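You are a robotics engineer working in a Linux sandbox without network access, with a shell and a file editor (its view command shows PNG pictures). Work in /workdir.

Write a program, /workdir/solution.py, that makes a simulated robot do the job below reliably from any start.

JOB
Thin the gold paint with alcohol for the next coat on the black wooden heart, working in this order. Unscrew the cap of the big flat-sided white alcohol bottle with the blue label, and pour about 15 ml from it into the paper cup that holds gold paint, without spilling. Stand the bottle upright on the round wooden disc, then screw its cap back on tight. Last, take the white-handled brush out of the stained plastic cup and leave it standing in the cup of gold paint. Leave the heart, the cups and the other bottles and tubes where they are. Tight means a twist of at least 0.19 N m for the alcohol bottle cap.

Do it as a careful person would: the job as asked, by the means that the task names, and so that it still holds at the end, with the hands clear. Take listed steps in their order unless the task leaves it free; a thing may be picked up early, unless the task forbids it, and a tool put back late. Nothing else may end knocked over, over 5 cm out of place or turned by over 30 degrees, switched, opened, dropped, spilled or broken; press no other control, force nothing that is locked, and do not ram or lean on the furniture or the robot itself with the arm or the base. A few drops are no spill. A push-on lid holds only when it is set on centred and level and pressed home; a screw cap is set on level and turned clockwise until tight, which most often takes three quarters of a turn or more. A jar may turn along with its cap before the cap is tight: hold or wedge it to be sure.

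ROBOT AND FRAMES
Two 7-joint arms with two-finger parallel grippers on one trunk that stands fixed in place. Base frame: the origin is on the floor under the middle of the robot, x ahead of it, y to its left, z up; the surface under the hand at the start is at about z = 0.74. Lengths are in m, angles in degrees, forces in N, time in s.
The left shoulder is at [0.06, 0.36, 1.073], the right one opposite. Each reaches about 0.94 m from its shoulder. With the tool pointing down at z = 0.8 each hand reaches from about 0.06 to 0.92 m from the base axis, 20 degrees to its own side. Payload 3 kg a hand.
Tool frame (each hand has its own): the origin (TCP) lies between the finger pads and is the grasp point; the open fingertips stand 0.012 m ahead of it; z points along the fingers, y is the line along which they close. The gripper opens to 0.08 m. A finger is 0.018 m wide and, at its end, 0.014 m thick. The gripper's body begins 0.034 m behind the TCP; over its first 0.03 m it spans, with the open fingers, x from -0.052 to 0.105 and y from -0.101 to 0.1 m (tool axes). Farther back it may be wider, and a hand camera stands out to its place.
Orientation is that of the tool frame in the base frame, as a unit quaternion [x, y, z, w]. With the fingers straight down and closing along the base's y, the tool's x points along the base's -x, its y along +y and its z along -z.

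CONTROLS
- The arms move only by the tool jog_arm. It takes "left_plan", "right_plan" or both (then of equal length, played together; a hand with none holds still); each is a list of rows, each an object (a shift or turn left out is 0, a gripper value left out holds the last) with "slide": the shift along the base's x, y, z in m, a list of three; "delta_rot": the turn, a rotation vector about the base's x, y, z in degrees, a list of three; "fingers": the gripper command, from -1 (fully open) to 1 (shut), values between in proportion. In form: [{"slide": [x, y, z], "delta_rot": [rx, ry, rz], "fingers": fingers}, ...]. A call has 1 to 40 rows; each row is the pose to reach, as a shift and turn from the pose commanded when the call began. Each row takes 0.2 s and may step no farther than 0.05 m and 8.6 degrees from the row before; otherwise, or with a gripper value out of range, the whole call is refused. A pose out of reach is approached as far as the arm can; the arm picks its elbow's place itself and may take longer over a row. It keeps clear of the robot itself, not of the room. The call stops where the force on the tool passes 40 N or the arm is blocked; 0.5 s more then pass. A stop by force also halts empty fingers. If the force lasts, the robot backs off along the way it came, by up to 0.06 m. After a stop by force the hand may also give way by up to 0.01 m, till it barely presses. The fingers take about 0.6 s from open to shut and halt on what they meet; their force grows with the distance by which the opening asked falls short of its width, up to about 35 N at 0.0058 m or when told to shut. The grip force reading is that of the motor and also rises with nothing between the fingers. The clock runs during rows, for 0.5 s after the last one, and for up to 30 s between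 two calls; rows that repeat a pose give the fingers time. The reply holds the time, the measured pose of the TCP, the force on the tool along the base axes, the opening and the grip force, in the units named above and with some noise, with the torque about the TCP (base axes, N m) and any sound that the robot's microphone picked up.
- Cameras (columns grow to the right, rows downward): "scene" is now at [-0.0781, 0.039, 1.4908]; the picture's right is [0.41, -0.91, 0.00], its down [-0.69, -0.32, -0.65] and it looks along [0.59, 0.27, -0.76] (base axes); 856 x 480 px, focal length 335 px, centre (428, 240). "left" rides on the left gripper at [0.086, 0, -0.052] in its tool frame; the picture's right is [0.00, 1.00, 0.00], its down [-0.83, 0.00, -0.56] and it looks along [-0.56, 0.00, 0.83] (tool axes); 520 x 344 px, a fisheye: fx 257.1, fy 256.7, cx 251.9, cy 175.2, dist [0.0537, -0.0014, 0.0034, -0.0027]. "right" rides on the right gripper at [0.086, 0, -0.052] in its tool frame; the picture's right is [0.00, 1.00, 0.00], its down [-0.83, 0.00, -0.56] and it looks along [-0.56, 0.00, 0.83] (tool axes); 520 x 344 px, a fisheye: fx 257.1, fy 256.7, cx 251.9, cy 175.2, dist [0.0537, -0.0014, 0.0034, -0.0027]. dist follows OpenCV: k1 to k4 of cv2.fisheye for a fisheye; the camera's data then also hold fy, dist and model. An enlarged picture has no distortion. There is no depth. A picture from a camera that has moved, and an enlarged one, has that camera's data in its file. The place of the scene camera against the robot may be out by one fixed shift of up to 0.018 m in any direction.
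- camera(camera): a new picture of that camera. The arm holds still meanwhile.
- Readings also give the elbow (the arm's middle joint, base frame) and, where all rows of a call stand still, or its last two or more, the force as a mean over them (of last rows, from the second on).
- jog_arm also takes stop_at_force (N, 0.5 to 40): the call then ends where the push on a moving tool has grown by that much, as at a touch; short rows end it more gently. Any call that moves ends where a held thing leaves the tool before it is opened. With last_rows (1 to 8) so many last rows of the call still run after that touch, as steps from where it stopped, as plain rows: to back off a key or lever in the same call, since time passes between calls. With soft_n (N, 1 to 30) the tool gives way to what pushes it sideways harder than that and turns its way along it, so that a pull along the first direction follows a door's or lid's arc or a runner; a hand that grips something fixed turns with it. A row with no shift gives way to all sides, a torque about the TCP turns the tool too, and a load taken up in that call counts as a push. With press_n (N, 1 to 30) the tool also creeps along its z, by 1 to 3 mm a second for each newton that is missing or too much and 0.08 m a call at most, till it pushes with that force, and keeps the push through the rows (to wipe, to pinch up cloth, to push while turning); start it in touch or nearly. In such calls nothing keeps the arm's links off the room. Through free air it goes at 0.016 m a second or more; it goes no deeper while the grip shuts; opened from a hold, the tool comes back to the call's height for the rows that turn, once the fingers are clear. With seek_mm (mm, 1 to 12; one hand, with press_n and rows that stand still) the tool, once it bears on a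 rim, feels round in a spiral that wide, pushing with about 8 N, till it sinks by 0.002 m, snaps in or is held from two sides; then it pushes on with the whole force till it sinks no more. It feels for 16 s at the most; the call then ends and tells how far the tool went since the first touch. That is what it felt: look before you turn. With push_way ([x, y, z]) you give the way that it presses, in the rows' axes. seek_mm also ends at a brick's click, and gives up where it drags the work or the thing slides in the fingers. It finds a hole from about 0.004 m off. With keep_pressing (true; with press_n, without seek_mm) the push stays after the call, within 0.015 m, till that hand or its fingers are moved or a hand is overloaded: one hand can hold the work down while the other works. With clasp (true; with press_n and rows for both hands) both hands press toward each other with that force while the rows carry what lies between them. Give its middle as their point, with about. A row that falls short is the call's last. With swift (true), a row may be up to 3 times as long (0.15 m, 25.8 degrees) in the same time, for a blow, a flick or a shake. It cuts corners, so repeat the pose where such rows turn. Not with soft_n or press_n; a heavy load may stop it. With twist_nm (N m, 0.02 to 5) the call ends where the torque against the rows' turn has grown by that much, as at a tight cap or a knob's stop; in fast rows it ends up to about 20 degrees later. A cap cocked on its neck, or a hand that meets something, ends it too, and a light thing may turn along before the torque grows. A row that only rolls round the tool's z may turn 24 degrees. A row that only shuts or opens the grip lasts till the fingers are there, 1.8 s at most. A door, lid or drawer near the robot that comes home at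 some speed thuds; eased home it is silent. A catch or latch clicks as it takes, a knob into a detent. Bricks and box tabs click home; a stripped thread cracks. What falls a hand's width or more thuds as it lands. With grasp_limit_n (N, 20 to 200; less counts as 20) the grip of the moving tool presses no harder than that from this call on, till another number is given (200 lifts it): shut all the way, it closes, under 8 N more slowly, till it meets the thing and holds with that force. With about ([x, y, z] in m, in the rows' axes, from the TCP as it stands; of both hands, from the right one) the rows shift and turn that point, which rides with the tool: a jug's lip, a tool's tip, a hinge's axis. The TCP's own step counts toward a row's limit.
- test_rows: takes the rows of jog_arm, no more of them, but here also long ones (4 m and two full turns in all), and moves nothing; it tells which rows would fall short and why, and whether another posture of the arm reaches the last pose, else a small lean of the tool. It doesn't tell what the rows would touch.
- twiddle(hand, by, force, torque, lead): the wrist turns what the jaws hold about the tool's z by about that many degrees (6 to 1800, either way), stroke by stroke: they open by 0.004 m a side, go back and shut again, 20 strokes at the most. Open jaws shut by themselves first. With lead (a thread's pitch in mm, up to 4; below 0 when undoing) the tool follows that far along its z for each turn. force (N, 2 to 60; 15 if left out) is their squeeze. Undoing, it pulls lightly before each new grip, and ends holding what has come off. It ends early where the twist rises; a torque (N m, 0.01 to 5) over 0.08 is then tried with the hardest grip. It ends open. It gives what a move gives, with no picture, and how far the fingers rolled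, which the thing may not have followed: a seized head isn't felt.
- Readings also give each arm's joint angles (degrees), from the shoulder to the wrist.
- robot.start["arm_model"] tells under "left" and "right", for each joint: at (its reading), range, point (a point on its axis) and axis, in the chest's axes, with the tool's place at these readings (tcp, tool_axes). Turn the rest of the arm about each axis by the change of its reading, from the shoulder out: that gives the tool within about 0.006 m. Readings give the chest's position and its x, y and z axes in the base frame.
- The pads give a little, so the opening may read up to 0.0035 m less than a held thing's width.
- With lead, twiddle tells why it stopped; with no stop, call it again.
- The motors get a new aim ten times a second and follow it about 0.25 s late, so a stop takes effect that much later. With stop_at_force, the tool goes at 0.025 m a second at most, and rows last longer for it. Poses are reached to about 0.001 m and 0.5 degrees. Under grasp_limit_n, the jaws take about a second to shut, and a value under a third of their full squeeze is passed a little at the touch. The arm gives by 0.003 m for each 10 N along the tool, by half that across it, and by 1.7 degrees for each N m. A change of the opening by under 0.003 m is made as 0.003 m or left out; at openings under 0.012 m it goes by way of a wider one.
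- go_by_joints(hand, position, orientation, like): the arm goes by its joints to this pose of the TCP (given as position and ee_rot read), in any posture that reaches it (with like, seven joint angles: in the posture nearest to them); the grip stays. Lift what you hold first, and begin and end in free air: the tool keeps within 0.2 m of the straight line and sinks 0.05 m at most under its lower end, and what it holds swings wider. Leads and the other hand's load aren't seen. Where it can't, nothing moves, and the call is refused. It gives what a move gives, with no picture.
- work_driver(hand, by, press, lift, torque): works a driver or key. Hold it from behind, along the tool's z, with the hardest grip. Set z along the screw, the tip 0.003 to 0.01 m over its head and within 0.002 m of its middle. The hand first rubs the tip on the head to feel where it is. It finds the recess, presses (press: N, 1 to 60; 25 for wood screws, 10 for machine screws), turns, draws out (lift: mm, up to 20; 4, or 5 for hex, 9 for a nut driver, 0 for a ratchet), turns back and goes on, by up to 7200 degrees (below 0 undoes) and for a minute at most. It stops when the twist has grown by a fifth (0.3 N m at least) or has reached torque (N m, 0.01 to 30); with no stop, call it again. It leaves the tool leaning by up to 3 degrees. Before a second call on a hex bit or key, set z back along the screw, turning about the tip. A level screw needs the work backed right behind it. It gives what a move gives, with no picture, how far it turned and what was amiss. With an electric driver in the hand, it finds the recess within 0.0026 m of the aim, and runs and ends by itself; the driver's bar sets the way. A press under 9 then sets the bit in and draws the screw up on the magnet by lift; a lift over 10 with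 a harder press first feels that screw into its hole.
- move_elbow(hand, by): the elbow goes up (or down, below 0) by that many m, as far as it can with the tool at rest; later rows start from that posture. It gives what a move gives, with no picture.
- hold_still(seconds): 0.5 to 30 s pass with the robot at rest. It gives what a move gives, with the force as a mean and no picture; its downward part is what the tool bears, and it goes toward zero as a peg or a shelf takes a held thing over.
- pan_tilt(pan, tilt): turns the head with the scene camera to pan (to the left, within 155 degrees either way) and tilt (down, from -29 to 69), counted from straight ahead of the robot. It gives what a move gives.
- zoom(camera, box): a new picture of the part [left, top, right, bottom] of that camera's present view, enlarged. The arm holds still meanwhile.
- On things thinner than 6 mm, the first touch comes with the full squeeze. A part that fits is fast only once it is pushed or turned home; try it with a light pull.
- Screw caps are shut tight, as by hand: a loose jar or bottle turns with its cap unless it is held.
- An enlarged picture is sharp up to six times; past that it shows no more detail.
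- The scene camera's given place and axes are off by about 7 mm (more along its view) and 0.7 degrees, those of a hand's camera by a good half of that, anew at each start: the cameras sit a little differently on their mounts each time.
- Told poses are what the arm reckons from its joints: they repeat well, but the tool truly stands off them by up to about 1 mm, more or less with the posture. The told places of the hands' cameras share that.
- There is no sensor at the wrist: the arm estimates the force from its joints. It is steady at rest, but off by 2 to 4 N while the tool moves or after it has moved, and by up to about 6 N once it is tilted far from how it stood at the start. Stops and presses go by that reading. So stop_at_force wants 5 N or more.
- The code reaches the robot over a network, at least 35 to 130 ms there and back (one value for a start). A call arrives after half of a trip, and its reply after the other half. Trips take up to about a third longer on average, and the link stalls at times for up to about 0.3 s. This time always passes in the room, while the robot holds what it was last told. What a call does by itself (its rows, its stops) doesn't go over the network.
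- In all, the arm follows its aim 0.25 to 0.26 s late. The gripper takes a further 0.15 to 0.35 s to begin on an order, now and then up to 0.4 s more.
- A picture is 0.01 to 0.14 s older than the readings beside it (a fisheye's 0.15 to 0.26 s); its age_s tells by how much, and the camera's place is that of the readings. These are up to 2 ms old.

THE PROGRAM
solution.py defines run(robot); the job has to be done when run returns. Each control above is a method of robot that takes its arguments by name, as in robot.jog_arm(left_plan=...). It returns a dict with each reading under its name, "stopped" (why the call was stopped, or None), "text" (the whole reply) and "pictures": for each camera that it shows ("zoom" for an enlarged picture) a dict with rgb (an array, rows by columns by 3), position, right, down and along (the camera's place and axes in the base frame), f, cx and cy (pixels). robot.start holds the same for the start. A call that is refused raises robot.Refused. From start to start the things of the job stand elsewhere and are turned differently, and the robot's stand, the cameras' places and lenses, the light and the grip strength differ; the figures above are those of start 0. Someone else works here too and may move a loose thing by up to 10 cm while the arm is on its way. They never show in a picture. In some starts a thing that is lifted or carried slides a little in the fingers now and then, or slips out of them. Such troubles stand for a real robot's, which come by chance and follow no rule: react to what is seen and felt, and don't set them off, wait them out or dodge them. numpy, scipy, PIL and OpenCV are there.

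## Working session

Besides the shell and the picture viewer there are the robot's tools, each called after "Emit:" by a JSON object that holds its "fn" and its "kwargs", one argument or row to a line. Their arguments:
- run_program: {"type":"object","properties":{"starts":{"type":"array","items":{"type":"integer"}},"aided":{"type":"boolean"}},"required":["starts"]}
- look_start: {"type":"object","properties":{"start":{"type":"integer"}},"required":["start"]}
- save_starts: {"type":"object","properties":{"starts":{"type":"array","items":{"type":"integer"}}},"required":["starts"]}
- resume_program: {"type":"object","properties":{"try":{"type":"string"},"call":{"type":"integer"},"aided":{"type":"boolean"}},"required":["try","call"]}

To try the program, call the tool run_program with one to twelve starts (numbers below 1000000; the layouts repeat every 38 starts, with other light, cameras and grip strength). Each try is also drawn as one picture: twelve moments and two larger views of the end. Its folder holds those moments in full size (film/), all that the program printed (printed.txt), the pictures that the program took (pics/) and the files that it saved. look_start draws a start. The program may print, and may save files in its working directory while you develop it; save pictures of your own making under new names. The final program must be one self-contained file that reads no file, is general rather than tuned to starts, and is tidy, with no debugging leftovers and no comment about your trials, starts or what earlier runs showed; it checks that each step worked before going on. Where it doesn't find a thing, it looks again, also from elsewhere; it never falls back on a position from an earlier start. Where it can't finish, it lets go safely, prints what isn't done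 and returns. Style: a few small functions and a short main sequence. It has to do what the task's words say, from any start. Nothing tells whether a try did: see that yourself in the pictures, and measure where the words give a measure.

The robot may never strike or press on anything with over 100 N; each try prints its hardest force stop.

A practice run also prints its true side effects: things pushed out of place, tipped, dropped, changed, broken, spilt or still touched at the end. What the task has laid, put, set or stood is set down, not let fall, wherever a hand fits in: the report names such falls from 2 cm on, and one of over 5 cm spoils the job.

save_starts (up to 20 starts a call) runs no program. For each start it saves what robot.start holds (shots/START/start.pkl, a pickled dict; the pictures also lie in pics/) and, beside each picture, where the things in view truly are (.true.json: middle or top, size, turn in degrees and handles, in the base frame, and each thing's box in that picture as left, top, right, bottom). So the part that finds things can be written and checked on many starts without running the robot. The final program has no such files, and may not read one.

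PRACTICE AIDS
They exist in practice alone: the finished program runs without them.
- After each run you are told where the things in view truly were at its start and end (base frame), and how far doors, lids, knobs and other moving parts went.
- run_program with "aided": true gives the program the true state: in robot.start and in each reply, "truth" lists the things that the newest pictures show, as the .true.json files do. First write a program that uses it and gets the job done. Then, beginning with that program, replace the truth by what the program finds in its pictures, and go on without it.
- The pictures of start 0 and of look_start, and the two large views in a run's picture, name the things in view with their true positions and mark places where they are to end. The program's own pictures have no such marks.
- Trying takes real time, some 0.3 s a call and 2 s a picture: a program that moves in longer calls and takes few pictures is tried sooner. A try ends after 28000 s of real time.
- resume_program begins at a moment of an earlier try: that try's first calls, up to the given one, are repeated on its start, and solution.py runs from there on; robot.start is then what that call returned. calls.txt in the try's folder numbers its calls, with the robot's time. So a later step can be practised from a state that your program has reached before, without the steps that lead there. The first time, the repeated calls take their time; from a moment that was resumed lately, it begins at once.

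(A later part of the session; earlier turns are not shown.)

```bash
cd /workdir; cat src/25_view.py src/28_things.py src/29_calibrate.py
```

```text
# ---------------------------------------------------------------- pictures

FAR = 9.0


def blur(image, sigma):
    return cv2.GaussianBlur(image, (0, 0), sigma)


class View:
    """A picture of a hand camera, and the way between its pixels and the base frame."""

    def __init__(self, picture, arm):
        self.arm, self.tool = arm, arm.pose
        axes = Rotation.from_matrix(np.column_stack([picture[k] for k in ('right', 'down', 'along')]))
        self.nominal = pose((self.tool @ CAMERA)[:3, 3], axes.as_matrix())
        self.focal = np.array([picture['f'], picture.get('fy') or picture['f']])
        self.centre = np.array([picture['cx'], picture['cy']]) - 0.5
        self.lens = np.array(picture['dist']) if picture.get('model') == 'fisheye' else None
        self.develop(picture['rgb'])
        self.depth = self.free_depth()
        self.clear = np.float32(self.depth == FAR)

    def develop(self, rgb):
        self.colour = np.ascontiguousarray(rgb, np.float32)
        self.grey = self.colour.mean(2)
        self.soft = blur(self.colour, 0.7 if self.lens is not None else 1.0)

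    @property
    def pose(self):
        return self.nominal @ self.arm.mount

    @property
    def eye(self):
        return self.pose[:3, 3]

    def project(self, points):
        T = self.pose
        local = (points - T[:3, 3]) @ T[:3, :3]
        across = np.hypot(local[..., 0], local[..., 1]) + 1e-9
        angle = np.minimum(np.arctan2(across, local[..., 2]), 1.5)
        reach = np.tan(angle) if self.lens is None else angle * np.polyval([*self.lens[::-1], 1], angle ** 2)
        return self.centre + self.focal * local[..., :2] * (reach / across)[..., None]

    def bearings(self, pixels):
        """Directions of these pixels in the camera's own frame."""
        flat = (pixels - self.centre) / self.focal
        reach = np.linalg.norm(flat, axis=-1, keepdims=True) + 1e-9
        angle = np.arctan(reach)
        for _ in range(0 if self.lens is None else 8):
            angle = reach / np.polyval([*self.lens[::-1], 1], angle ** 2)
        return np.concatenate([flat / reach * np.sin(angle), np.cos(angle)], -1)

    def sample(self, image, points):
        """What image holds where the points (n, m, 3) appear; 0 outside the picture."""
        return cv2.remap(image, self.project(points).astype(np.float32), None, cv2.INTER_LINEAR)

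    def enlarged(self, point, radius):
        """A new, enlarged picture of what lies within radius of the point."""
        size = np.array(self.grey.shape[::-1])
        half = np.clip(self.focal[0] * radius / np.linalg.norm(point - self.eye), 44, size.min() / 2 - 1)
        middle = np.clip(self.project(point), half, size - half)
        box = [int(v) for v in (*middle - half, *middle + half)]
        return View(self.arm.robot.zoom(camera=self.arm.side, box=box)['pictures']['zoom'], self.arm)

    def papery(self):
        """1 where the picture is bright and has no colour of its own."""
        light = blur(self.colour, 1)
        return ((light.min(2) > 0.8 * light.max(2)) & (light.mean(2) > 0.7 * np.percentile(self.grey, 95))
                & (light.mean(2) > 130)).astype(np.float32)

    def balanced(self):
        """The picture's colours as shares of the paper's white."""
        paper = self.colour[self.papery() * self.clear > 0]
        return self.soft / (np.median(paper, 0) if len(paper) > 500 else np.float32(200))

    def free_depth(self):
        """How far each pixel sees before the robot or the lens's rim covers the room."""
        depth = np.zeros(self.grey.shape, np.float32)
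        depth[2:-2, 2:-2] = FAR
        if self.lens is not None:
            depth[self.bearings(np.moveaxis(np.indices(depth.shape)[::-1], 0, -1))[..., 2] < 0.52] = 0
        for *centre, radius in np.vstack([self.arm.other.bulk(load=NO_LOAD) + [0, 0, 0, 0.004], self.arm.outline()]):
            along = unit(centre - self.eye)
            if along @ self.pose[:3, 2] > 0.3:
                across = unit(np.cross(along, [0.3, 0.5, 0.1]))
                edge = self.project(centre + ring(radius, count=12) @ [across, np.cross(along, across), along])
                depth = np.minimum(depth, cv2.fillConvexPoly(np.full_like(depth, FAR), np.clip(edge, -9999, 9999).astype(np.int32),
                                                             np.linalg.norm(centre - self.eye) - radius / 2))
        return depth


# ---------------------------------------------------------------- the things of the job

def slab(half_x, half_y, corner, height):
    """A level rectangle with rounded corners."""
    round_part = ring(corner, height, 24) @ turn(z=7.5)[:3, :3]
    return round_part + np.sign(round_part) * [half_x - corner, half_y - corner, 0]


def drum(radius, low, high):
    return np.vstack([ring(radius, low), ring(radius, high)])


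class Thing:
    """A thing of known shape. Its outlines in a picture are those of its convex parts."""

    parts = ()           # point sets in the thing's own frame
    solids = ()          # upright blocks that hold it: half sizes x and y, corner radius, foot, top
    balls = NO_LOAD      # balls that cover it while it is carried
    free = (0, 1)        # what a fit may change: shifts x, y, z, then turns about x, y, z
    circle = None        # radius and height of the level circle by which it is spotted
    floor = TABLE        # the height of what it stands on
    yaws = (0,)          # the turns in which it looks different

    def __init__(self, where=np.eye(4)):
        self.pose = where

    @property
    def place(self):
        return self.pose[:3, 3]

    @property
    def top(self):
        return self.pose[:3] @ [0, 0, self.circle[1], 1]

    def carried(self, grasp):
        return np.column_stack([apply(grasp, self.balls[:, :3]), self.balls[:, 3]])

    def distance(self, points):
        local, gaps = (points - self.place) @ self.pose[:3, :3], []
        for half_x, half_y, corner, foot, top in self.solids:
            out = np.maximum(np.abs(local - UP * (foot + top) / 2) - [half_x - corner, half_y - corner, (top - foot) / 2], 0)
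            gaps.append(np.hypot(np.maximum(np.hypot(out[..., 0], out[..., 1]) - corner, 0), out[..., 2]))
        return np.min(gaps, 0)

    def outline(self, view, count=48):
        """Points (own frame) on the outlines that this view shows, and the outlines' normals in the picture."""
        points, normals, covers = [], [], []
        for part in self.parts:
            pixels = view.project(apply(self.pose, part)).astype(np.float32)
            hull = cv2.convexHull(pixels, returnPoints=False)[:, 0]
            hull = np.append(hull, hull[0])
            run = np.append(0, np.cumsum(np.linalg.norm(np.diff(pixels[hull], axis=0), axis=1)))
            steps = np.linspace(0, run[-1], count, endpoint=False)
            on = np.stack([np.interp(steps, run, column) for column in part[hull].T], 1)
            pixels = view.project(apply(self.pose, on))
            shown = [all(cv2.pointPolygonTest(cover, tuple(p), True) < -1 for cover in covers) for p in pixels]
            points.append(on[shown])
            normals.append(unit(np.roll(pixels, 1, 0) - np.roll(pixels, -1, 0))[shown, ::-1] * [-1, 1])
            if np.ptp(part[:, 2]) > 0:
                covers.append(pixels.astype(np.float32))
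        return np.vstack(points), np.vstack(normals)

    def edges(self, view, reach):
        """Outline points, their normals, the nearest good edge of each within reach (m), and its weight."""
        points, normals = self.outline(view)
        pixels = view.project(apply(self.pose, points))
        ranges = np.linalg.norm(apply(self.pose, points) - view.eye, axis=1)
        scale = view.focal[0] / np.linalg.norm(self.place - view.eye)
        step = max(0.5, reach * scale / 12)
        span = np.arange(-15, 16) * step
        lines = (pixels[:, None] + span[:, None] * normals[:, None]).astype(np.float32)
        seen = cv2.remap(view.depth, lines, None, cv2.INTER_NEAREST).min(1) > ranges
        profile = cv2.remap(view.soft, lines, None, cv2.INTER_LINEAR)
        slope = np.linalg.norm(ndimage.gaussian_filter1d(profile, 1, axis=1, order=1, mode='nearest'), axis=2)
        slope /= min(step, 1) * (profile.mean((1, 2))[:, None] + 20)
        peak = (slope == ndimage.maximum_filter1d(slope, 3, axis=1))
        merit = (peak * slope / (slope + 0.06) * np.exp(-0.5 * (span / max(reach * scale * 0.6, 1.2)) ** 2))[:, 1:-1]
        best, rows = merit.argmax(1) + 1, np.arange(len(points))
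        a, b, c = (slope[rows, best + k] for k in (-1, 0, 1))
        offset = span[best] + step * ((c - a) / np.maximum(4 * b - 2 * a - 2 * c, 1e-6)).clip(-1, 1)
        weight = b ** 2 / (b ** 2 + 0.02 ** 2) * (merit.max(1) > 0)
        return points[seen], normals[seen], (pixels + offset[:, None] * normals)[seen], weight[seen], scale

    def choose(self, poses, views):
        """Take the one of these poses in which the outlines meet the most edges."""
        def support(where):
            self.pose = where
            return np.concatenate([self.edges(view, 0.002)[3] for view in views] + [np.zeros(20)]).mean()
        self.pose = max(poses, key=support)

    def fit(self, views, reach=0.006, jaws=None):
        """Move the thing till its outlines lie on edges of the views; tells what share of them then does.

        Between the jaws of a tool in that pose, it can only slide and pivot."""
        free, frame = (list(self.free), self.pose) if jaws is None else ([0, 2, 4], jaws)
        for reach in np.geomspace(reach, 0.001, 6):
            found = [(view, *self.edges(view, reach)) for view in views]
            weight = np.concatenate([f[4] for f in found])
            if len(weight) < 12:
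                return 0.0

            def moved(x):
                change = np.zeros(6)
                change[free] = x
                return frame @ pose(change[:3] / 1000) @ turn(*change[3:]) @ np.linalg.inv(frame) @ self.pose

            def misses(x):
                T = moved(x)
                return np.concatenate([((view.project(apply(T, points)) - edge) * normals).sum(1)
                                       / max(reach * scale / 3, 0.5) for view, points, normals, edge, _, scale in found])
            x = optimize.least_squares(lambda x: np.append(misses(x) * weight, x / 10), np.zeros(len(free)),
                                       loss='cauchy', max_nfev=8).x
            share = np.mean(weight * (np.abs(misses(x)) < 1.5))
            self.pose = moved(x)
        return share

    def examine(self, views, place):
        """Fit the thing to the views, standing near this place; tells how well it fits."""
        heading = np.degrees(np.arctan2(self.pose[1, 0], self.pose[0, 0]))
        self.choose([pose(place) @ turn(z=heading + yaw) for yaw in self.yaws], views)
        return self.fit(views, 0.004)


class Pads(Thing):
    """The dark pads of the open fingers."""
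    CORNERS = np.array([(6.5, 40, 12), (6.5, 50.5, 12), (9.3, 48.8, -4.2), (9.3, 40, -4.2)]) / 1000
    parts = [np.vstack([CORNERS, CORNERS * [-1, 1, 1]])]
    parts += [parts[0] * [1, -1, 1]]
    free = (0, 1, 2)


class Disc(Thing):
    name = 'wooden disc'
    parts = [ring(0.05, 0.006)]
    solids = [(0.05, 0.05, 0.05, 0, 0.006)]
    circle = (0.05, 0.006)

    def coloured(self, red, green, blue):
        return red > 0.55 and 0.12 < 1 - blue / red < 0.5


class Cup(Thing):
    name = 'cup of gold paint'
    parts = [ring(0.0255, 0.055)]
    solids = [(0.0285, 0.0285, 0.0285, 0, 0.056)]
    circle = (0.0255, 0.055)
    rest = pose([-0.012, 0, 0.004]) @ turn(y=30)      # how a brush leans in it
    paint = None                                      # its content before the pouring

    def coloured(self, red, green, blue):
        return red < 0.8 and red - blue > 0.35 * red and green - blue > 0.12 * red

    def content(self, view):
        """Millilitres in the cup, from a new picture: the liquid shows brighter than the far wall above it."""
        view = view.enlarged(self.top - 0.01 * UP, 0.045)
        heights = np.arange(0.006, 0.046, 0.00025)
        radii = 0.0188 + 0.113 * heights
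        away = np.arctan2(*(self.place - view.eye)[1::-1]) + np.radians(np.arange(-55, 56, 2.5))
        wall = self.place + np.dstack(np.broadcast_arrays(np.outer(radii, np.cos(away)), np.outer(radii, np.sin(away)), heights[:, None]))
        mouth = wall + (view.eye - wall) * (self.top[2] - wall[..., 2:]) / (view.eye[2] - wall[..., 2:])
        fall = -ndimage.gaussian_filter1d(np.log(view.sample(view.soft, wall) + 8).mean(2), 3, axis=0, order=1)
        level = np.ma.median(np.ma.array(fall, mask=np.linalg.norm(mouth - self.top, axis=2) > 0.0215), 1).filled(0).argmax()
        return 1e6 * np.pi / 3 / 0.113 * (radii[level] ** 3 - 0.0188 ** 3)


class Brush(Thing):
    """Its frame begins at the tip of the hairs and runs up the black ferrule and the white handle."""
    name = 'brush'
    parts = [np.vstack([drum(0.0039, 0.085, 0.14), ring(0.003, 0.069), ring(0.002, 0.16)]), drum(0.0027, 0.044, 0.069)]
    solids = [(0.004, 0.004, 0.004, 0, 0.16)]
    balls = np.array([(0, 0, z, 0.006) for z in np.arange(0.004, 0.16, 0.014)])
    circle = (0.0, 0.16)
    free = (0, 1, 2, 3, 4)

    def likeness(self, views):
        """How much brighter the handle shows than the ferrule."""
        axis = apply(self.pose, np.outer([0.052, 0.06, 0.086, 0.1, 0.115, 0.13], UP))[None]
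        light = np.median([view.sample(view.balanced, axis)[0].min(1) for view in views], 0)
        return light[2:].min() - light[:2].min()

    def lean_in(self, cup, views):
        """Find the brush leaning on the rim of this cup; tells how well it shows there."""
        poses = [pose(cup.place) @ turn(z=bearing) @ cup.rest for bearing in range(0, 360, 4)]
        self.choose(sorted(poses, key=lambda where: Brush(where).likeness(views))[-12:], views)
        cup.pose = self.pose @ np.linalg.inv(cup.rest)
        return min(self.fit(views, 0.003), self.likeness(views))


class Tumbler(Thing):
    name = 'stained cup with the brush'
    parts = [ring(0.0272, 0.061)]
    solids = [(0.028, 0.028, 0.028, 0, 0.062)]
    circle = (0.0272, 0.061)
    rest = pose([-0.014, 0, 0.0047]) @ turn(y=30)     # how a brush leans in it

    def __init__(self, brush):
        super().__init__()
        self.brush = brush

    def coloured(self, red, green, blue):
        return 0.3 < red < 0.9 and 0.65 * red < green < 1.05 * red and blue > 0.9 * green

    def examine(self, views, place):
        return min(super().examine(views, place), self.brush.lean_in(self, views))


class Cap(Thing):
    name = 'cap'
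    parts = [ring(0.0138, 0.015), drum(0.0145, 0, 0.014)]
    solids = [(0.0145, 0.0145, 0.0145, 0, 0.015)]
    balls = np.array([(0, 0, 0.0075, 0.016)])
    circle = (0.0142, 0.014)

    def coloured(self, red, green, blue):
        return min(red, green, blue) > max(0.5, 0.85 * max(red, green, blue))


class Bottle(Thing):
    name = 'alcohol bottle'
    BODY = np.vstack([slab(0.038, 0.0253, 0.014, 0.004), slab(0.038, 0.0253, 0.014, 0.1265), ring(0.013, 0.149)])
    CAPPED = [part + 0.154 * UP for part in Cap.parts] + [BODY]
    OPEN = [ring(0.0104, 0.166), drum(0.0114, 0.15, 0.166), BODY]
    solids = [(0.038, 0.0255, 0.01, 0, 0.128), (0.027, 0.02, 0.012, 0.128, 0.143), (0.0145, 0.0145, 0.0145, 0.143, 0.169)]
    balls = np.array([(x, y, z, 0.013) for x in (-0.026, 0, 0.026) for y in (-0.0135, 0.0135)
                      for z in np.linspace(0.011, 0.117, 6)] + [(0, 0, 0.128, 0.022), (0, 0, 0.156, 0.014)])
    free = (0, 1, 5)
    yaws = range(-90, 90, 10)
    capped = True

    @property
    def parts(self):
        return self.CAPPED if self.capped else self.OPEN

    @property
    def circle(self):
        return (0.0142, 0.168) if self.capped else (0.0104, 0.166)

    def coloured(self, red, green, blue):
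        return Cap.coloured(self, red, green, blue) if self.capped else max(red, green, blue) < 0.75


# ---------------------------------------------------------------- calibration of the hand cameras

def pad_sighting(views):
    """Where the TCP is told to be and where the finger pads show it, both from the camera."""
    view = copy.copy(views[0])
    view.develop(np.percentile([v.colour for v in views], 75, axis=0))
    view.depth = np.full_like(view.depth, FAR)
    points, normals = Pads(view.tool).outline(view)
    shifts = np.array(list(itertools.product(np.arange(-0.015, 0.016, 0.0015), repeat=3)))
    pixels = view.project(apply(view.tool, points + shifts[:, None]))
    dark, bright = (cv2.remap(np.log(view.grey + 20), (pixels + k * normals).astype(np.float32), None, cv2.INTER_LINEAR)
                    for k in (-3, 3))
    pads = Pads(view.tool @ pose(shifts[(bright - dark).sum(1).argmax()]))
    pads.fit([view], 0.002)
    return apply(np.linalg.inv(view.pose), np.array([view.tool[:3, 3], pads.place]))


def matched_rays(views):
    """For pairs of views, the bearings of the features that show in both."""
    sift, found, pairs = cv2.SIFT_create(contrastThreshold=0.02), [], []
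    for view in views:
        large, mask = (cv2.resize(a.astype(np.uint8), None, fx=2, fy=2) for a in (view.grey, view.clear))
        keys, looks = sift.detectAndCompute(large, mask)
        if len(keys) > 8:
            found.append((view, view.bearings(cv2.KeyPoint_convert(keys) / 2 - 0.375), looks))
    for (a, rays_a, looks_a), (b, rays_b, looks_b) in itertools.combinations(found, 2):
        if 0.1 < np.linalg.norm(a.eye - b.eye) < 0.5:
            i = np.array([(m.queryIdx, m.trainIdx) for m, n in cv2.BFMatcher().knnMatch(looks_a, looks_b, 2)
                          if m.distance < 0.75 * n.distance], int).reshape(-1, 2)
            pairs.append((a, b, rays_a[i[:, 0]], rays_b[i[:, 1]]))
    return pairs


def calibrate(views, arms):
    """Find how the cameras truly sit: their place from the pads, their turn from matched features."""
    sightings = [pad_sighting([view for view in views if view.arm is arm]) for arm in arms]
    pairs = matched_rays(views)

    def misses(x):
        for arm, (told, seen), spin in zip(arms, sightings, x.reshape(-1, 3)):
            arm.mount = pose(told) @ turn(*spin) @ pose(-seen)
        out = []
        for a, b, rays_a, rays_b in pairs:
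            p, q, base = rays_a @ a.pose[:3, :3].T, rays_b @ b.pose[:3, :3].T, b.eye - a.eye
            m, n = np.cross(base, p), np.cross(base, q)
            out.append(np.degrees((m * q).sum(1) / np.sqrt((m * m + n * n).sum(1))))
        return np.concatenate(out)

    x = np.zeros(3 * len(arms))
    for gate in (1.5, 0.5, 0.25):
        near = np.abs(misses(x)) < gate
        x = optimize.least_squares(lambda x: np.append(misses(x)[near], x / 10), x, loss='cauchy', f_scale=gate / 5).x
    misses(x)
```

```bash
cd /workdir; cat src/30_room.py src/35_survey.py src/40_handling.py
```

```text
# ---------------------------------------------------------------- the map of the room

def level_grid(centre, reach, height, step=0.002):
    a = np.arange(-reach, reach + step / 2, step)
    return np.stack(np.broadcast_arrays(centre[0] + a[:, None], centre[1] + a, height), -1)


def stereo(views, step=0.002):
    """Points on the edges that three nearby views show, found by sweeping a level plane."""
    eye, flats = views[0].eye, []
    grid = level_grid(eye, 0.62, TABLE, step)
    for view in views:
        flat = np.log(view.sample(view.colour, grid) + 12).mean(2)
        clear = cv2.erode(view.sample(view.clear, grid), np.ones((11, 11)))
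        flats.append((blur(flat, 0.8) - blur(flat, 3), clear))
    first, seen = flats[0]
    energy, gains = blur(first * first, 2.2), np.arange(0.3, 2.5, 0.025)
    match = np.zeros((len(gains), *first.shape), np.float32)
    for (k, gain), (view, images) in itertools.product(enumerate(gains), zip(views[1:], flats[1:])):
        base = view.eye - eye
        scale = (view.eye[2] - TABLE) / (eye[2] - TABLE + base[2] * gain)
        x, y = base[:2] * (1 - scale * gain) / step + (1 - scale) * (len(grid) - 1) / 2
        other, clear = (cv2.warpAffine(image, np.array([[scale, 0, y], [0, scale, x]]), first.shape,
                                       flags=cv2.INTER_LINEAR | cv2.WARP_INVERSE_MAP) for image in images)
        match[k] += clear * blur(first * other, 2.2) / np.sqrt(energy * blur(other * other, 2.2) + 1e-12) / 2
    best = match.argmax(0).clip(1, len(gains) - 2)[None]
    a, b, c = (np.take_along_axis(match, best + k, 0)[0] for k in (-1, 0, 1))
    for k in range(-4, 5):
        np.put_along_axis(match, (best + k).clip(0, len(gains) - 1), -1, 0)
    gain = gains[best[0]] + 0.025 * ((c - a) / np.maximum(4 * b - 2 * a - 2 * c, 1e-6)).clip(-1, 1)
    good = (b > 0.85) & (1 - match.max(0) > 2.5 * (1 - b)) & (seen > 0.99)
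    good &= (energy > 0.004 ** 2) & (first ** 2 > 0.5 * energy)
    return eye + (grid - eye)[good] / gain[good][:, None]


def sights(stations, points):
    """How many of the stations have each point (n, m, 3) in all their views."""
    return sum(np.min([view.sample(view.clear, points) for view in views], 0) for views in stations)


def agreed(stations):
    """The stereo points that another station found as well, or that no other one could see."""
    clouds, kept = [stereo(views) for views in stations], []
    for i, cloud in enumerate(clouds):
        others = spatial.cKDTree(np.vstack(clouds[:i] + clouds[i + 1:]))
        shared = np.isfinite(others.query(cloud, [4], distance_upper_bound=0.012)[0][:, 0])
        rest = stations[:i] + stations[i + 1:]
        alone = np.concatenate([sights(rest, part[None])[0] for part in np.array_split(cloud, 9)]) < 0.5
        kept.append(cloud[shared | alone])
    return np.vstack(kept)


class Room:
    """Distance to what stands on and round the table: a height map, and shapes for the things of the job."""

    STEP = 0.006
    CELLS = level_grid([0.6, 0], 0.96, TABLE, STEP)
    UNSEEN = 1.0

    def __init__(self):
        self.things = []
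        self.paper = np.zeros(self.CELLS.shape[:2], bool)
        self.set_height(np.full(self.paper.shape, self.UNSEEN))

    def index(self, points):
        return (points - self.CELLS[0, 0])[..., :3] / self.STEP

    def set_height(self, height):
        self.height = height
        levels = np.arange(TABLE, 1.15, self.STEP)
        solid = (levels < height[..., None]) & (height[..., None] > TABLE + 0.014)
        self.field = (ndimage.distance_transform_edt(~solid) * self.STEP).astype(np.float32)

    def distance(self, points, skip=()):
        gap = ndimage.map_coordinates(self.field, np.moveaxis(self.index(points), -1, 0), order=1, mode='nearest')
        for thing in self.things:
            if thing not in skip:
                gap = np.minimum(gap, thing.distance(points))
        return gap

    def survey(self, stations):
        """Map what the stations show."""
        self.points = agreed(stations)
        seen = sum(views[0].sample(views[0].clear, self.CELLS) for views in stations)
        self.white = sum(views[0].sample(views[0].clear * views[0].papery(), self.CELLS) for views in stations)
        self.paper = (self.white > 0.6 * seen) & (seen > 1.5)
        self.known = (sights(stations, self.CELLS + 0.18 * UP) > 0.5) | ndimage.maximum_filter(self.paper, 21)
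        self.erase(*self.things)

    def erase(self, *things):
        """Leave these things out of the height map, for their own shapes stand for them."""
        for thing in things:
            height = self.points[:, 2] - TABLE
            beneath = thing.distance(self.points - np.outer(height, UP))
            own = (beneath < np.where(height < 0.035, 0.02, 0.003)) | (thing.distance(self.points) < np.where(height > 0.09, 0.035, 0.012))
            self.points = self.points[~own]
            self.white[thing.distance(self.CELLS) < 0.02] = 1
        i, j = self.index(self.points).round().astype(int).clip(0, len(self.paper) - 1).T[:2]
        top = np.zeros(self.paper.shape)
        np.maximum.at(top, (i, j), np.maximum(self.points[:, 2], TABLE))
        top[(self.white > 0.5) & (top == 0)] = TABLE
        nearest = ndimage.distance_transform_edt(top == 0, return_distances=False, return_indices=True)
        height = np.where(top > 0, top, ndimage.maximum_filter(top, 5)[tuple(nearest)])
        self.set_height(np.where(self.known, height, np.maximum(height, self.UNSEEN)))

    def spots(self, radius, arms, skip=(), count=90):
        """Some places on the bare table, near enough to these arms, with this much room round them."""
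        places = self.CELLS[ndimage.distance_transform_edt(self.paper) * self.STEP > min(radius, 0.05)]
        for arm in arms:
            places = places[np.linalg.norm(places - arm.points[0], axis=1) < 0.94]
        return RNG.permutation(places[self.distance(places + 0.02 * UP, skip) > radius])[:count]


# ---------------------------------------------------------------- finding the things

def station(arm):
    """Three pictures from places a little apart."""
    home, views = arm.pose, [arm.picture()]
    for shift in ([-0.05, 0, 0], [0, 0.05 * arm.sign * np.sign(0.36 - arm.sign * home[1, 3]), 0]):
        arm.move(pose(shift) @ home, speed=0.25)
        views.append(arm.picture())
    return views


def tour(arm, count=9):
    """Stations that between them show all that this arm reaches, each part several times."""
    cells = level_grid([0.64, arm.sign * 0.3], 0.44, TABLE + 0.17, 0.04).reshape(-1, 3)
    cells = cells[np.linalg.norm(cells - arm.points[0], axis=1) < 1.08]
    eyes = np.array([(x, arm.sign * y, 1.24) for x in (0.28, 0.46, 0.64, 0.8) for y in (0.1, 0.32, 0.54)])
    leans = np.vstack([np.zeros(3), ring(0.2, count=6)]) - 0.5 * UP
    tools = aimed(np.repeat(eyes, len(leans), 0), (eyes[:, None] + leans).reshape(-1, 3), range(0, 360, 45))
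    scores, postures = arm.postures(tools[:, None], need=0.02, seeds=4)
    probe = arm.picture()
    shown = probe.sample(cv2.erode(probe.clear, np.ones((41, 41))), apply(probe.tool @ np.linalg.inv(tools), cells))
    shown *= np.linalg.norm(cells - (tools @ CAMERA)[:, None, :3, 3], axis=2) < 0.5
    wanted, stations = np.ones(len(cells)), []
    for _ in range(count):
        gain = shown @ wanted
        i = arm.travel(0.15 * scores + gain / gain[np.isfinite(scores)].max(), postures)
        stations.append(station(arm))
        wanted *= 1 - 0.7 * shown[i]
        scores[np.abs(tools - tools[i]).max((1, 2)) < 0.4] -= 2
    return stations


def circles(views, radius, height, centre, reach, step=0.002):
    """Where level circles of this radius show at this height: places, strengths and the colours within."""
    grid = level_grid(centre, reach, height, step)
    total = np.zeros((*grid.shape[:2], 6), np.float32)
    for view in views:
        weight = cv2.erode(view.sample(view.clear, grid), np.ones((5, 5)))
        weight *= (np.linalg.norm(grid - view.eye, axis=2) < 1.45 * (view.eye[2] - height)) / (view.eye[2] - height)
        flat = view.sample(view.balanced, grid)
        gx, gy = (cv2.Sobel(np.log(flat + 0.1), cv2.CV_32F, *d, scale=1 / 8) for d in ((0, 1), (1, 0)))
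        power = (gx * gx + gy * gy).sum(2) + 0.015 ** 2
        slopes = [(gx * gx - gy * gy).sum(2) / power, (2 * gx * gy).sum(2) / power]
        total += weight[..., None] * np.dstack([np.ones_like(power), *slopes, flat])
    x, y, _ = np.moveaxis(level_grid([0, 0], round(radius / step + 3) * step, 0, step), 2, 0)
    rim, angle = np.exp(-0.5 * ((np.hypot(x, y) - radius) / step * 1.5) ** 2), 2 * np.arctan2(y, x)
    seen, a, b = (cv2.filter2D(total[..., i], -1, k * rim / rim.sum())
                  for i, k in enumerate((1, np.cos(angle), np.sin(angle))))
    strength = (a + b) / (np.maximum(seen, 0) + 3)
    within = cv2.filter2D(total, -1, 1.0 * (np.hypot(x, y) < 0.7 * radius))
    peaks = (strength == ndimage.maximum_filter(strength, 9)) & (strength > 0.15)
    order = np.argsort(-strength[peaks])
    return grid[peaks][order], strength[peaks][order], (within[peaks][:, 3:] / (within[peaks][:, :1] + 1e-6) + 1e-6)[order]


def find(thing, views, centre, reach):
    """Place the thing where these views show it, within reach of centre; tells whether they do."""
    radius, height = thing.circle
    height, close = height + thing.floor, reach < 0.02
    spots = [(place, strength) for place, strength, colour in zip(*circles(views, radius, height, centre, reach + radius))
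             if (close or thing.coloured(*colour)) and np.linalg.norm((place - centre)[:2]) < reach]
    results = []
    for place, strength in spots[:8]:
        if strength > 0.6 * spots[0][1]:
            shown = [view for view in views if view.sample(view.clear, place[None, None]) > 0.5]
            near = sorted(shown or views, key=lambda view: np.linalg.norm(view.eye - place))[:8]
            trial = copy.deepcopy(thing)
            share = trial.examine(near, place - UP * thing.circle[1])
            results.append((share * strength, share, near, place))
    _, share, near, place = max(results, key=lambda result: result[0], default=(0, 0, None, None))
    return share > (0.2 if close else 0.35) and thing.examine(near, place - UP * thing.circle[1]) > 0


def survey(arms, things):
    """Look the table over with both hand cameras; find the things and map the rest."""
    stations, missing = [], things
    for _ in range(2):
        fresh = []
        for arm in arms:
            arm.other.park()
            fresh += tour(arm)
        stations += fresh
        calibrate([views[0] for views in fresh], arms)
        views = [view for views in fresh for view in views[:2]]
        missing = [thing for thing in missing if not find(thing, views, np.array([0.62, 0, 0]), 0.64)]
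        if not missing:
            return arms[0].room.survey(stations)
    raise Trouble(f'the {missing[0].name} is nowhere to be seen')


# ---------------------------------------------------------------- looking, picking up and putting down

def search(thing, arm, views):
    """Find a thing that is not where it was: in the views at hand, else from above and ever farther round."""
    centre = thing.top
    arms = [each for each in (arm, arm.other) if each.held is None] or [arm]
    for reach, slopes, reaches in ((0.13, (65, 85), (0.3, 0.4)), (0.2, (50, 65, 80), (0.36, 0.46)), (0.45, (55, 75), (0.5,))):
        find(thing, views, centre, reach)
        arm, (scores, ways) = max(((arm, arm.vantages(centre, slopes=slopes, reaches=reaches)) for arm in arms),
                                  key=lambda choice: choice[1][0].max())
        views = []
        for _ in range(3):
            if np.isfinite(scores).any():
                arm.travel(scores, ways)
                views.append(arm.picture())
                eyes = (arm.forward(ways[:, 0])[0] @ CAMERA)[:, :3, 3]
                scores[np.linalg.norm(eyes - views[-1].eye, axis=1) < 0.12] = -np.inf
        if views and find(thing, views, centre, reach):
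            arm.room.erase(thing)
            return arm.park()
    raise Trouble(f'the {thing.name} is nowhere to be seen')


def unmoved(thing, arm):
    """Look whether the thing is still about where it was; either way, its pose is brought up to date."""
    before, views = thing.pose, arm.look(thing)
    if find(thing, views, thing.place, 0.012) and np.linalg.norm(difference(before, thing.pose)[1]) < 12:
        return True
    search(thing, arm, views)
    return False


def approach(arm, thing, paths, watched=False, merits=0, **how):
    """Go to the start of the best of these tool paths (in the thing's frame); tells which.

    From there the thing is seen to be in place, by this hand or, if watched, by the other one."""
    for _ in range(4):
        arm.other.park()
        scores, ways = arm.postures(thing.pose @ paths, **{'skip': [thing], **how})
        i = arm.travel(scores + merits, ways)
        if watched:
            arm.other.travel(*arm.other.vantages(thing.top, partner=arm.bulk(ways[i])))
        if unmoved(thing, arm.other if watched else arm):
            return i
    raise Trouble(f'the {thing.name} does not stay in its place')


def from_above(tools, heights=(0.06, 0)):
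    """Paths that pass straight over each of these tool poses at these heights."""
    return np.stack([raised(tools, height) for height in heights], 1)


def standing(places, step=20):
    """Upright poses at these places, in all headings."""
    return np.array([pose(place) @ turn(z=yaw) for place in np.atleast_2d(places) for yaw in range(0, 360, step)])


def best_carrier(arms, thing, grips, paths, places, merits, opening):
    """The arm that best takes the thing along one of the paths and on to one of the places, and each grip's worth for that."""
    choices = []
    for arm in arms:
        scores = arm.postures(thing.pose @ paths, 0.007, 20, skip=[thing], opening=opening)[0]
        onward = np.full(len(grips), -np.inf)
        for i in ranked(scores, 30):
            ends = arm.postures(from_above(places @ grips[i]), 0.012, 6, skip=[thing], opening=opening)[0]
            onward[i] = np.minimum(ends, merits).max()
        choices.append(((scores + onward).max(), arm, onward))
    return max(choices, key=lambda choice: choice[0])[1:]


def grasp(arm, thing, width):
    """Shut the jaws on the thing."""
    if abs(arm.grip(0) - width + 0.0008) > 0.003:
        raise Trouble(f'the fingers miss the {thing.name}')
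    arm.hold(thing)


def lift(arm, height):
    """Lift what the hand holds, gently at first."""
    start = arm.pose
    if arm.move(raised(start, 0.015), speed=0.02) or arm.move(raised(start, height), speed=0.08):
        raise Trouble(f'the {arm.side} hand is stopped as it lifts')


def slid(arm, views):
    """See how the held thing now sits in this hand; tells how far it has moved in it, if that shows."""
    thing, before, ends = arm.held, arm.held.pose, np.outer([0, arm.held.circle[1]], UP)
    thing.choose([raised(before, -depth) for depth in np.arange(-0.003, 0.04, 0.003)], views)
    share = thing.fit(views, 0.004, arm.pose)
    shift = np.linalg.norm(apply(thing.pose, ends) - apply(before, ends), axis=1).max()
    if share < 0.3 or shift < 0.004:
        thing.pose, shift = before, 0.0
    arm.hold(thing)
    return shift


def set_down(arm, place, opening):
    """From above, lower what the hand holds to this pose, and let go once it bears on something."""
    thing, tool = arm.held, place @ np.linalg.inv(arm.grasp)
    arm.move(raised(tool, 0.06), raised(tool, 0.03), speed=0.06)
    if not arm.lower(0.04):
        raise Trouble(f'the {thing.name} finds nothing to stand on')
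    arm.release(opening)
    thing.pose, thing.floor = place, place[2, 3]


def put_away(arm, places, opening, merits=0):
    """Carry what the hand holds to the best of these poses, set it down and draw back."""
    scores, ways = arm.postures(from_above(places @ np.linalg.inv(arm.grasp)), seeds=12, opening=opening)
    set_down(arm, places[arm.travel(scores + merits, ways)], opening)
    withdraw(arm)


def withdraw(arm):
    """Draw the open hand back and up from what it held, and park it."""
    arm.move(raised(arm.pose @ pose(UP * -0.04), 0.03), speed=0.06)
    arm.park()
```

```bash
cd /workdir; cat src/50_open.py src/55_carry.py src/60_pour.py
```

```text
# ---------------------------------------------------------------- the bottle and its cap

CAP_SEAT = pose(UP * 0.154)       # the tight cap, in the bottle's frame
# The tool that holds the bottle by its flat sides, likewise: below the cap, or steeper for a long reach.
LOW_HOLD = pose([-0.024, 0, 0.084]) @ slant(30, False)
STEEP_HOLD = pose([-0.024, 0, 0.103]) @ slant(45, False)
FLIPS = np.array([np.eye(4), turn(z=180)])
PITCHES = (90, 70, 55)            # how steeply a hand may come at the cap
CAP_WIDTH, CAP_GAP, BODY_WIDTH = 0.029, 0.042, 0.051
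LEAD, THREAD = 0.003 / 360, 520   # the cap's rise for a degree, and the degrees that take it off


def cap_grips(pitches, step=15):
    """Tool poses in the cap's frame that put the pads on its sides, the fingertips above its lower edge."""
    return np.array([turn(z=bearing) @ pose(UP * np.interp(pitch, [45, 90], [0.0122, 0.0095])) @ slant(pitch) @ pose(UP * -0.004)
                     for pitch in pitches for bearing in range(0, 360, step)])


def hold_path(hold):
    """Before the bottle, on it, and lifting it."""
    return np.array([pose([-0.06, 0, 0.035]) @ hold, hold, raised(hold, 0.08)])


def arcs(arm, bottle, place, grips, spans, **how):
    """Paths that come to the cap and turn clockwise with it (bottle's frame), their scores and their postures."""
    turns = np.array([[CAP_SEAT @ turn(z=-angle) @ grip for angle in np.linspace(0, span, 5)] for span in spans for grip in grips])
    paths = np.concatenate([turns[:, :1] @ pose(UP * -0.07), raised(turns[:, :1], 0.03), turns, raised(turns[:, -1:], 0.04)], 1)
    scores, ways = arm.postures(place @ paths, skip=[bottle], opening=CAP_GAP, load=NO_LOAD, **how)
    return paths, scores + np.repeat(spans, len(grips)) / 300 + 0.2 * (-paths[:, 0, 2, 2]), ways


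def teamwork(holder, bottle, places, pitches=PITCHES, need=0.012, seeds=6):
    """For the bottle in each pose, how well this arm steadies it while the other turns its cap, and in what postures."""
    bare = {'opening': OPEN, 'load': NO_LOAD}
    scores, ways = holder.postures(places[:, None] @ hold_path(LOW_HOLD), need, seeds, skip=[bottle], partner=holder.other.rest, **bare)
    merits = np.full(len(places), -np.inf)
    for i in ranked(scores + RNG.uniform(0, 1, len(scores)), 80):
        turning = arcs(holder.other, bottle, places[i], cap_grips(pitches, 30), [40], need=need, seeds=seeds,
                       partner=holder.bulk(ways[i, :2], **bare))[1]
        merits[i] = min(scores[i], turning.max())
    return merits, ways


def fetch(arms, bottle, places, merits):
    """Carry the bottle by its cap to the best of these poses that a hand can give it."""
    grips = CAP_SEAT @ cap_grips((90, 65, 50, 38))
    paths = from_above(grips, (0.06, 0, 0.06, 0.13, 0.2))
    places, merits = (places[:, None] @ FLIPS).reshape(-1, 4, 4), np.repeat(merits, 2)
    arm, onward = best_carrier(arms, bottle, grips, paths, places, merits, 0.05)
    arm.grip(0.05)
    i = approach(arm, bottle, paths, merits=onward, need=0.007, seeds=30)
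    arm.move(*bottle.pose @ paths[i, :2], speed=0.06)
    grasp(arm, bottle, CAP_WIDTH)
    lift(arm, 0.2)
    put_away(arm, places, 0.05, merits)


def best_team(holders, bottle, pitches=PITCHES, need=0.007):
    """For the bottle where it stands: the best arm to steady it, the bottle's pose for that and the postures; or None."""
    places = np.tile(bottle.pose @ FLIPS, (5, 1, 1))
    plans = [teamwork(holder, bottle, places, pitches, need, 12) for holder in holders]
    merits = np.array([plan[0] for plan in plans])
    k, i = np.unravel_index(merits.argmax(), merits.shape)
    return (holders[k], places[i], plans[k][1][i]) if np.isfinite(merits[k, i]) else None


def over_cap(arm, bottle, pitches, **how):
    """Bring the hand before the bottle's top, see that the bottle is there, and tell the arc to turn the cap through."""
    paths, *choices = arcs(arm, bottle, bottle.pose, cap_grips(pitches), (40, 80, 120), need=0.005, seeds=30, **how)
    arc = paths[arm.travel(*choices)]
    if not unmoved(bottle, arm):
        raise Trouble('the bottle has been moved')
    return arc


def steady(holder, place, way, bottle, pitches=PITCHES):
    """Grip the standing bottle's body, with the other hand ready over its top; tells that hand's arc."""
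    bottle.pose = place
    holder.other.park()
    holder.grip(OPEN)
    holder.travel(np.zeros(1), way[None])
    arc = over_cap(holder.other, bottle, pitches, partner=holder.bulk(way[:2]))
    holder.move(*bottle.pose @ hold_path(LOW_HOLD)[:2], speed=0.06)
    grasp(holder, bottle, BODY_WIDTH)
    bottle.fit(holder.other.look(bottle), 0.004)
    holder.hold(bottle)
    return arc


def twist(arm, bottle, angle, **options):
    """Turn the hand about the bottle's axis, along its thread; tells why it stopped."""
    turns = [pose(bottle.place + UP * LEAD * a) @ turn(z=a) @ pose(-bottle.place) for a in np.linspace(0, angle, 5)[1:]]
    return arm.move(*turns @ arm.pose, **options)


def unscrew(opener, bottle, cap, arc):
    """Turn the cap stroke by stroke, till a light pull lifts it off."""
    span = -difference(arc[2], arc[-2])[1][2]
    opener.grip(CAP_GAP)
    opener.move(*bottle.pose @ arc[:2], speed=0.06)
    for turned in np.arange(0, 2 * THREAD, span):
        opener.move(*raised(bottle.pose, LEAD * min(turned, THREAD)) @ arc[2:-1], speed=0.05, spin=40)
        if abs(opener.grip(0) - CAP_WIDTH) > 0.004:
            raise Trouble('the fingers miss the cap')
        twist(opener, bottle, span, spin=30)
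        if turned + span > THREAD + 30:
            seat = opener.pose
            cap.pose = raised(bottle.pose @ CAP_SEAT, LEAD * THREAD)
            opener.hold(cap)
            if not opener.move(raised(seat, 0.02), speed=0.01, stop_at_force=9):
                bottle.capped = False
                return lift(opener, 0.03)
            opener.move(seat, speed=0.02)
        opener.release(CAP_GAP)
    raise Trouble('the cap does not come off')


def cappers(arms, bottle, place):
    """The arms, each with a pitch, that can turn the cap of a bottle in this pose."""
    return [(arm, pitch) for pitch in PITCHES for arm in arms
            if arcs(arm, bottle, place, cap_grips([pitch]), [40], need=0.007, partner=arm.other.rest)[1].max() > -np.inf]


def picking(arm, pitch, cap, spots):
    """Whether this arm can pick the cap up from each of these spots."""
    paths = from_above((standing(spots, 360)[:, None] @ cap_grips([pitch], 30)).reshape(-1, 4, 4))
    scores = arm.postures(paths, seeds=6, skip=[cap], opening=0.05, load=NO_LOAD, partner=arm.other.rest)[0]
    return np.isfinite(scores).reshape(len(spots), -1).any(1)


def lay_down(arm, cap, users):
    """Put the cap on the table, clear of other things, where most of the users (arm and pitch) can pick it up."""
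    room = arm.room
    spots = np.vstack([room.spots(0.05, [arm], count=60), room.spots(0.05, [arm, arm.other], count=30)])
    served = sum(picking(*user, cap, spots) for user in users) / max(len(users), 1)
    merits = 2 * (served > 0) + served + np.minimum(room.distance(spots + 0.003 * UP), 0.15) / 0.3
    put_away(arm, standing(spots, 30), 0.05, np.repeat(merits, 12))
    room.things.append(cap)


def open_bottle(arms, bottle, cap, cup, disc):
    """Bring the bottle to where both hands can work on it, and take its cap off."""
    for fetched in range(4):
        if not bottle.capped:
            return None
        team = best_team(arms, bottle, need=0.007 if fetched else 0.015)
        if team:
            holder = team[0]
            unscrew(holder.other, bottle, cap, steady(*team, bottle))
            holder.release(OPEN)
            withdraw(holder)
            return lay_down(holder.other, cap, cappers(arms, bottle, raised(disc.pose, 0.006)))
        pourer, hold = choose_pourer(arms, bottle, cup, disc)
        places = standing(pourer.room.spots(0.06, arms, [bottle]))
        merits = np.max([teamwork(arm, bottle, places)[0] for arm in arms], 0) + 0.3 * (reach(pourer, hold, bottle, places) > 0.5)
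        merits = np.maximum(merits, RNG.uniform(-2, -1, len(merits)))
        chosen = np.append(ranked(merits, 24), ranked(-merits, 16))
        fetch(arms, bottle, places[chosen], merits[chosen])
    raise Trouble('the bottle does not get to a place where it can be opened')


# ---------------------------------------------------------------- carrying the open bottle

def reach(arm, hold, bottle, places):
    """How well this arm takes the bottle in this hold, from either end, were it standing in each of these poses."""
    paths = (places[:, None] @ FLIPS).reshape(-1, 1, 4, 4) @ hold_path(hold)
    scores = arm.postures(paths, 0.011, skip=[bottle], opening=OPEN, load=NO_LOAD, partner=arm.other.rest)[0]
    return scores.reshape(-1, 2).max(1)


def take(arm, hold, bottle):
    """Grip the standing bottle's body and lift it, while the other hand watches."""
    arm.grip(OPEN)
    i = approach(arm, bottle, FLIPS[:, None] @ hold_path(hold), watched=True, need=0.006, seeds=60)
    bottle.pose = bottle.pose @ FLIPS[i]
    arm.move(*bottle.pose @ hold_path(hold)[:2], speed=0.06)
    grasp(arm, bottle, BODY_WIDTH)
    lift(arm, 0.08)
    if slid(arm, arm.other.look(bottle)) > 0.008:
        raise Trouble('the bottle slides in the fingers')
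    arm.other.park()


def take_up(pourer, hold, bottle):
    """Get the bottle into the pourer's hand; where that can't reach it, it is first stood elsewhere."""
    if not np.isfinite(reach(pourer, hold, bottle, bottle.pose[None])[0]):
        options = list(itertools.product((pourer, pourer.other), (LOW_HOLD, STEEP_HOLD)))
        places = standing(pourer.room.spots(0.06, [pourer, pourer.other], [bottle], 40))
        merits = reach(pourer, hold, bottle, places)
        carrier, grip = max(options, key=lambda option: min(reach(*option, bottle, bottle.pose[None])[0],
                                                            np.minimum(merits, reach(*option, bottle, places)).max()))
        take(carrier, grip, bottle)
        put_away(carrier, places, OPEN, merits)
    take(pourer, hold, bottle)
    return pourer


def stand_on_disc(arms, bottle, cup, disc):
    """Stand the bottle on the disc, turned so that both hands can work on it if they can at all."""
    arm = next((arm for arm in arms if arm.held is bottle), None) or take_up(*choose_pourer(arms, bottle, cup, disc), bottle)
    places = standing(UP * 0.006, 15)
    team = np.max([teamwork(holder, bottle, disc.pose @ places)[0] for holder in arms], 0)
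    merits = np.maximum(np.maximum(team, np.roll(team, len(team) // 2)), -1)
    i = approach(arm, disc, from_above(places @ np.linalg.inv(arm.grasp), (0.09, 0)), True, merits, opening=OPEN, seeds=40)
    slid(arm, arm.other.look(bottle))
    set_down(arm, disc.pose @ places[i], OPEN)
    withdraw(arm)
    unmoved(bottle, arm.other)
    if np.linalg.norm(bottle.place - disc.top) > 0.015:
        raise Trouble('the bottle is not on the disc')


# ---------------------------------------------------------------- pouring

DOSE, PORTION = 15.0, 5.0         # ml to pour, in all and at a time
TILTS = np.arange(0, 101, 10)
FIRST_TILT, PAUSE = 55, 8         # the tilt from which it may run, and how far the bottle tips back between portions


def tipped(tilt, bearing, edge):
    """The bottle as it tips toward bearing over this edge of its mouth, in the frame of the spot that it pours from."""
    back = np.interp(tilt, [0, 30], [-0.08, 0])
    return turn(z=bearing) @ pose([back, 0, 0]) @ turn(y=tilt) @ pose([-0.011, 0, -0.166]) @ turn(z=edge)


def tippings(arm, grasp, bottle, cup):
    """Ways to tip the bottle over the cup, each as low as the room allows.

    Tells their bearings, edges and the lip's heights, then their scores and postures."""
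    sides = np.array(list(itertools.product(range(0, 360, 10), (0, -35, 35, -60, 60))))
    tools = pose(cup.top) @ np.array([[tipped(tilt, *side) for tilt in TILTS] for side in sides]) @ np.linalg.inv(grasp)
    load = bottle.carried(grasp)
    balls = np.vstack([HAND + [0, 0, 0, 0.004], load])
    centres, heights = apply(tools, balls[:, :3]), np.full(tools.shape[:2], 0.03)
    low = np.ones(heights.shape, bool)
    for _ in range(60):
        points = centres[low] + heights[low][:, None, None] * UP
        low[low] = (np.minimum(arm.room.distance(points, [bottle]), points[..., 2] - TABLE) - balls[:, 3]).min(1) < 0.007
        heights += 0.004 * low
    heights = np.maximum.accumulate(heights[:, ::-1], 1)[:, ::-1]
    tools[..., 2, 3] += heights
    scores, ways = arm.postures(tools, 0.006, opening=BODY_WIDTH, load=load, skip=[bottle], partner=arm.other.rest)
    return np.column_stack([sides, heights]), scores - 30 * heights[:, 6:].mean(1) - np.abs(sides[:, 1]) / 200, ways


def watched_tippings(arm, grasp, bottle, cup):
    """The same, scored as well by how the other hand can look into the cup meanwhile; last come that hand's vantages."""
    plans, scores, ways = tippings(arm, grasp, bottle, cup)
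    merits, vantages = np.full(len(scores), -np.inf), {}
    for i in ranked(scores):
        if np.isfinite(merits).sum() < 5:
            partner = arm.bulk(ways[i], opening=BODY_WIDTH, load=bottle.carried(grasp))
            bearings = plans[i, 0] + np.array([-95, -75, -55, -35, 35, 55, 75, 95])
            vantages[i] = arm.other.vantages(cup.top, bearings, (52, 60), partner=partner)
            merits[i] = scores[i] + 0.3 * vantages[i][0].max()
    return plans, merits, ways, vantages


def choose_pourer(arms, bottle, cup, disc):
    """The arm and the hold that do best at pouring and at standing the bottle on the disc."""
    def merit(option):
        onward = reach(*option, bottle, standing(disc.top, 30)).max() + 0.5 * np.isfinite(reach(*option, bottle, bottle.pose[None])[0])
        return onward + (watched_tippings(option[0], np.linalg.inv(option[1]), bottle, cup)[1].max() if onward > -np.inf else 0)
    return max(itertools.product(arms, (LOW_HOLD, STEEP_HOLD)), key=merit)


def over_cup(arm, bottle, cup):
    """Bring the bottle before the cup and the other hand to where it looks into it; tells the way to tip it."""
    for _ in range(4):
        arm.other.park()
        plans, merits, ways, vantages = watched_tippings(arm, arm.grasp, bottle, cup)
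        i = arm.travel(merits, ways)
        arm.other.travel(*vantages[i])
        if unmoved(cup, arm.other):
            return plans[i]
    raise Trouble('the cup does not stay in its place')


def tip(arm, cup, plan, *tilts, spin=20):
    """Tip the held bottle over the cup through these tilts."""
    bottles = [raised(pose(cup.top) @ tipped(tilt, *plan[:2]), np.interp(tilt, TILTS, plan[2:])) for tilt in tilts]
    if arm.move(*bottles @ np.linalg.inv(arm.grasp), spin=spin):
        raise Trouble('the bottle is stopped as it tips')


def excess(millilitres):
    """The degrees past the point of overflow that let this much out in one portion."""
    return (max(millilitres, 0) / 1.1) ** (2 / 3)


def settled(arm, cup, view, last):
    """The cup's content, once two readings of it agree."""
    for _ in range(5):
        now = cup.content(view)
        if abs(now - last) < 0.5:
            break
        last = now
        arm.call('hold_still', seconds=1)
    return now


def dose(arm, bottle, cup, plan):
    """Tip the bottle briefly, ever a little farther, and measure the cup at rest after each time."""
    view = arm.other.picture()
    tilt, gain, content = FIRST_TILT, 0, settled(arm, cup, view, 0)
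    cup.paint = cup.paint or content
    tip(arm, cup, plan, *TILTS[TILTS < tilt - PAUSE], tilt - PAUSE)
    while content < cup.paint + DOSE - 1.5:
        if slid(arm, [view.enlarged(bottle.pose[:3] @ [0, 0, 0.11, 1], 0.08)]):
            tilt, gain = tilt - 4, 0
        tilt += gain / 10 + excess(min(cup.paint + DOSE - content, PORTION)) - excess(gain)
        if tilt > TILTS[-1]:
            raise Trouble('too little runs out of the bottle')
        tip(arm, cup, plan, *[tilt] * 4, tilt - PAUSE, spin=12)
        gain = settled(arm, cup, view, content) - content
        content += gain


def pour(arms, bottle, cup, disc):
    """Pour the dose into the cup, and bring the bottle upright again."""
    arm = take_up(*choose_pourer(arms, bottle, cup, disc), bottle)
    plan = over_cup(arm, bottle, cup)
    try:
        dose(arm, bottle, cup, plan)
    finally:
        tip(arm, cup, plan, *TILTS[np.cos(np.radians(TILTS)) > bottle.pose[2, 2] - 0.01][::-1])
```

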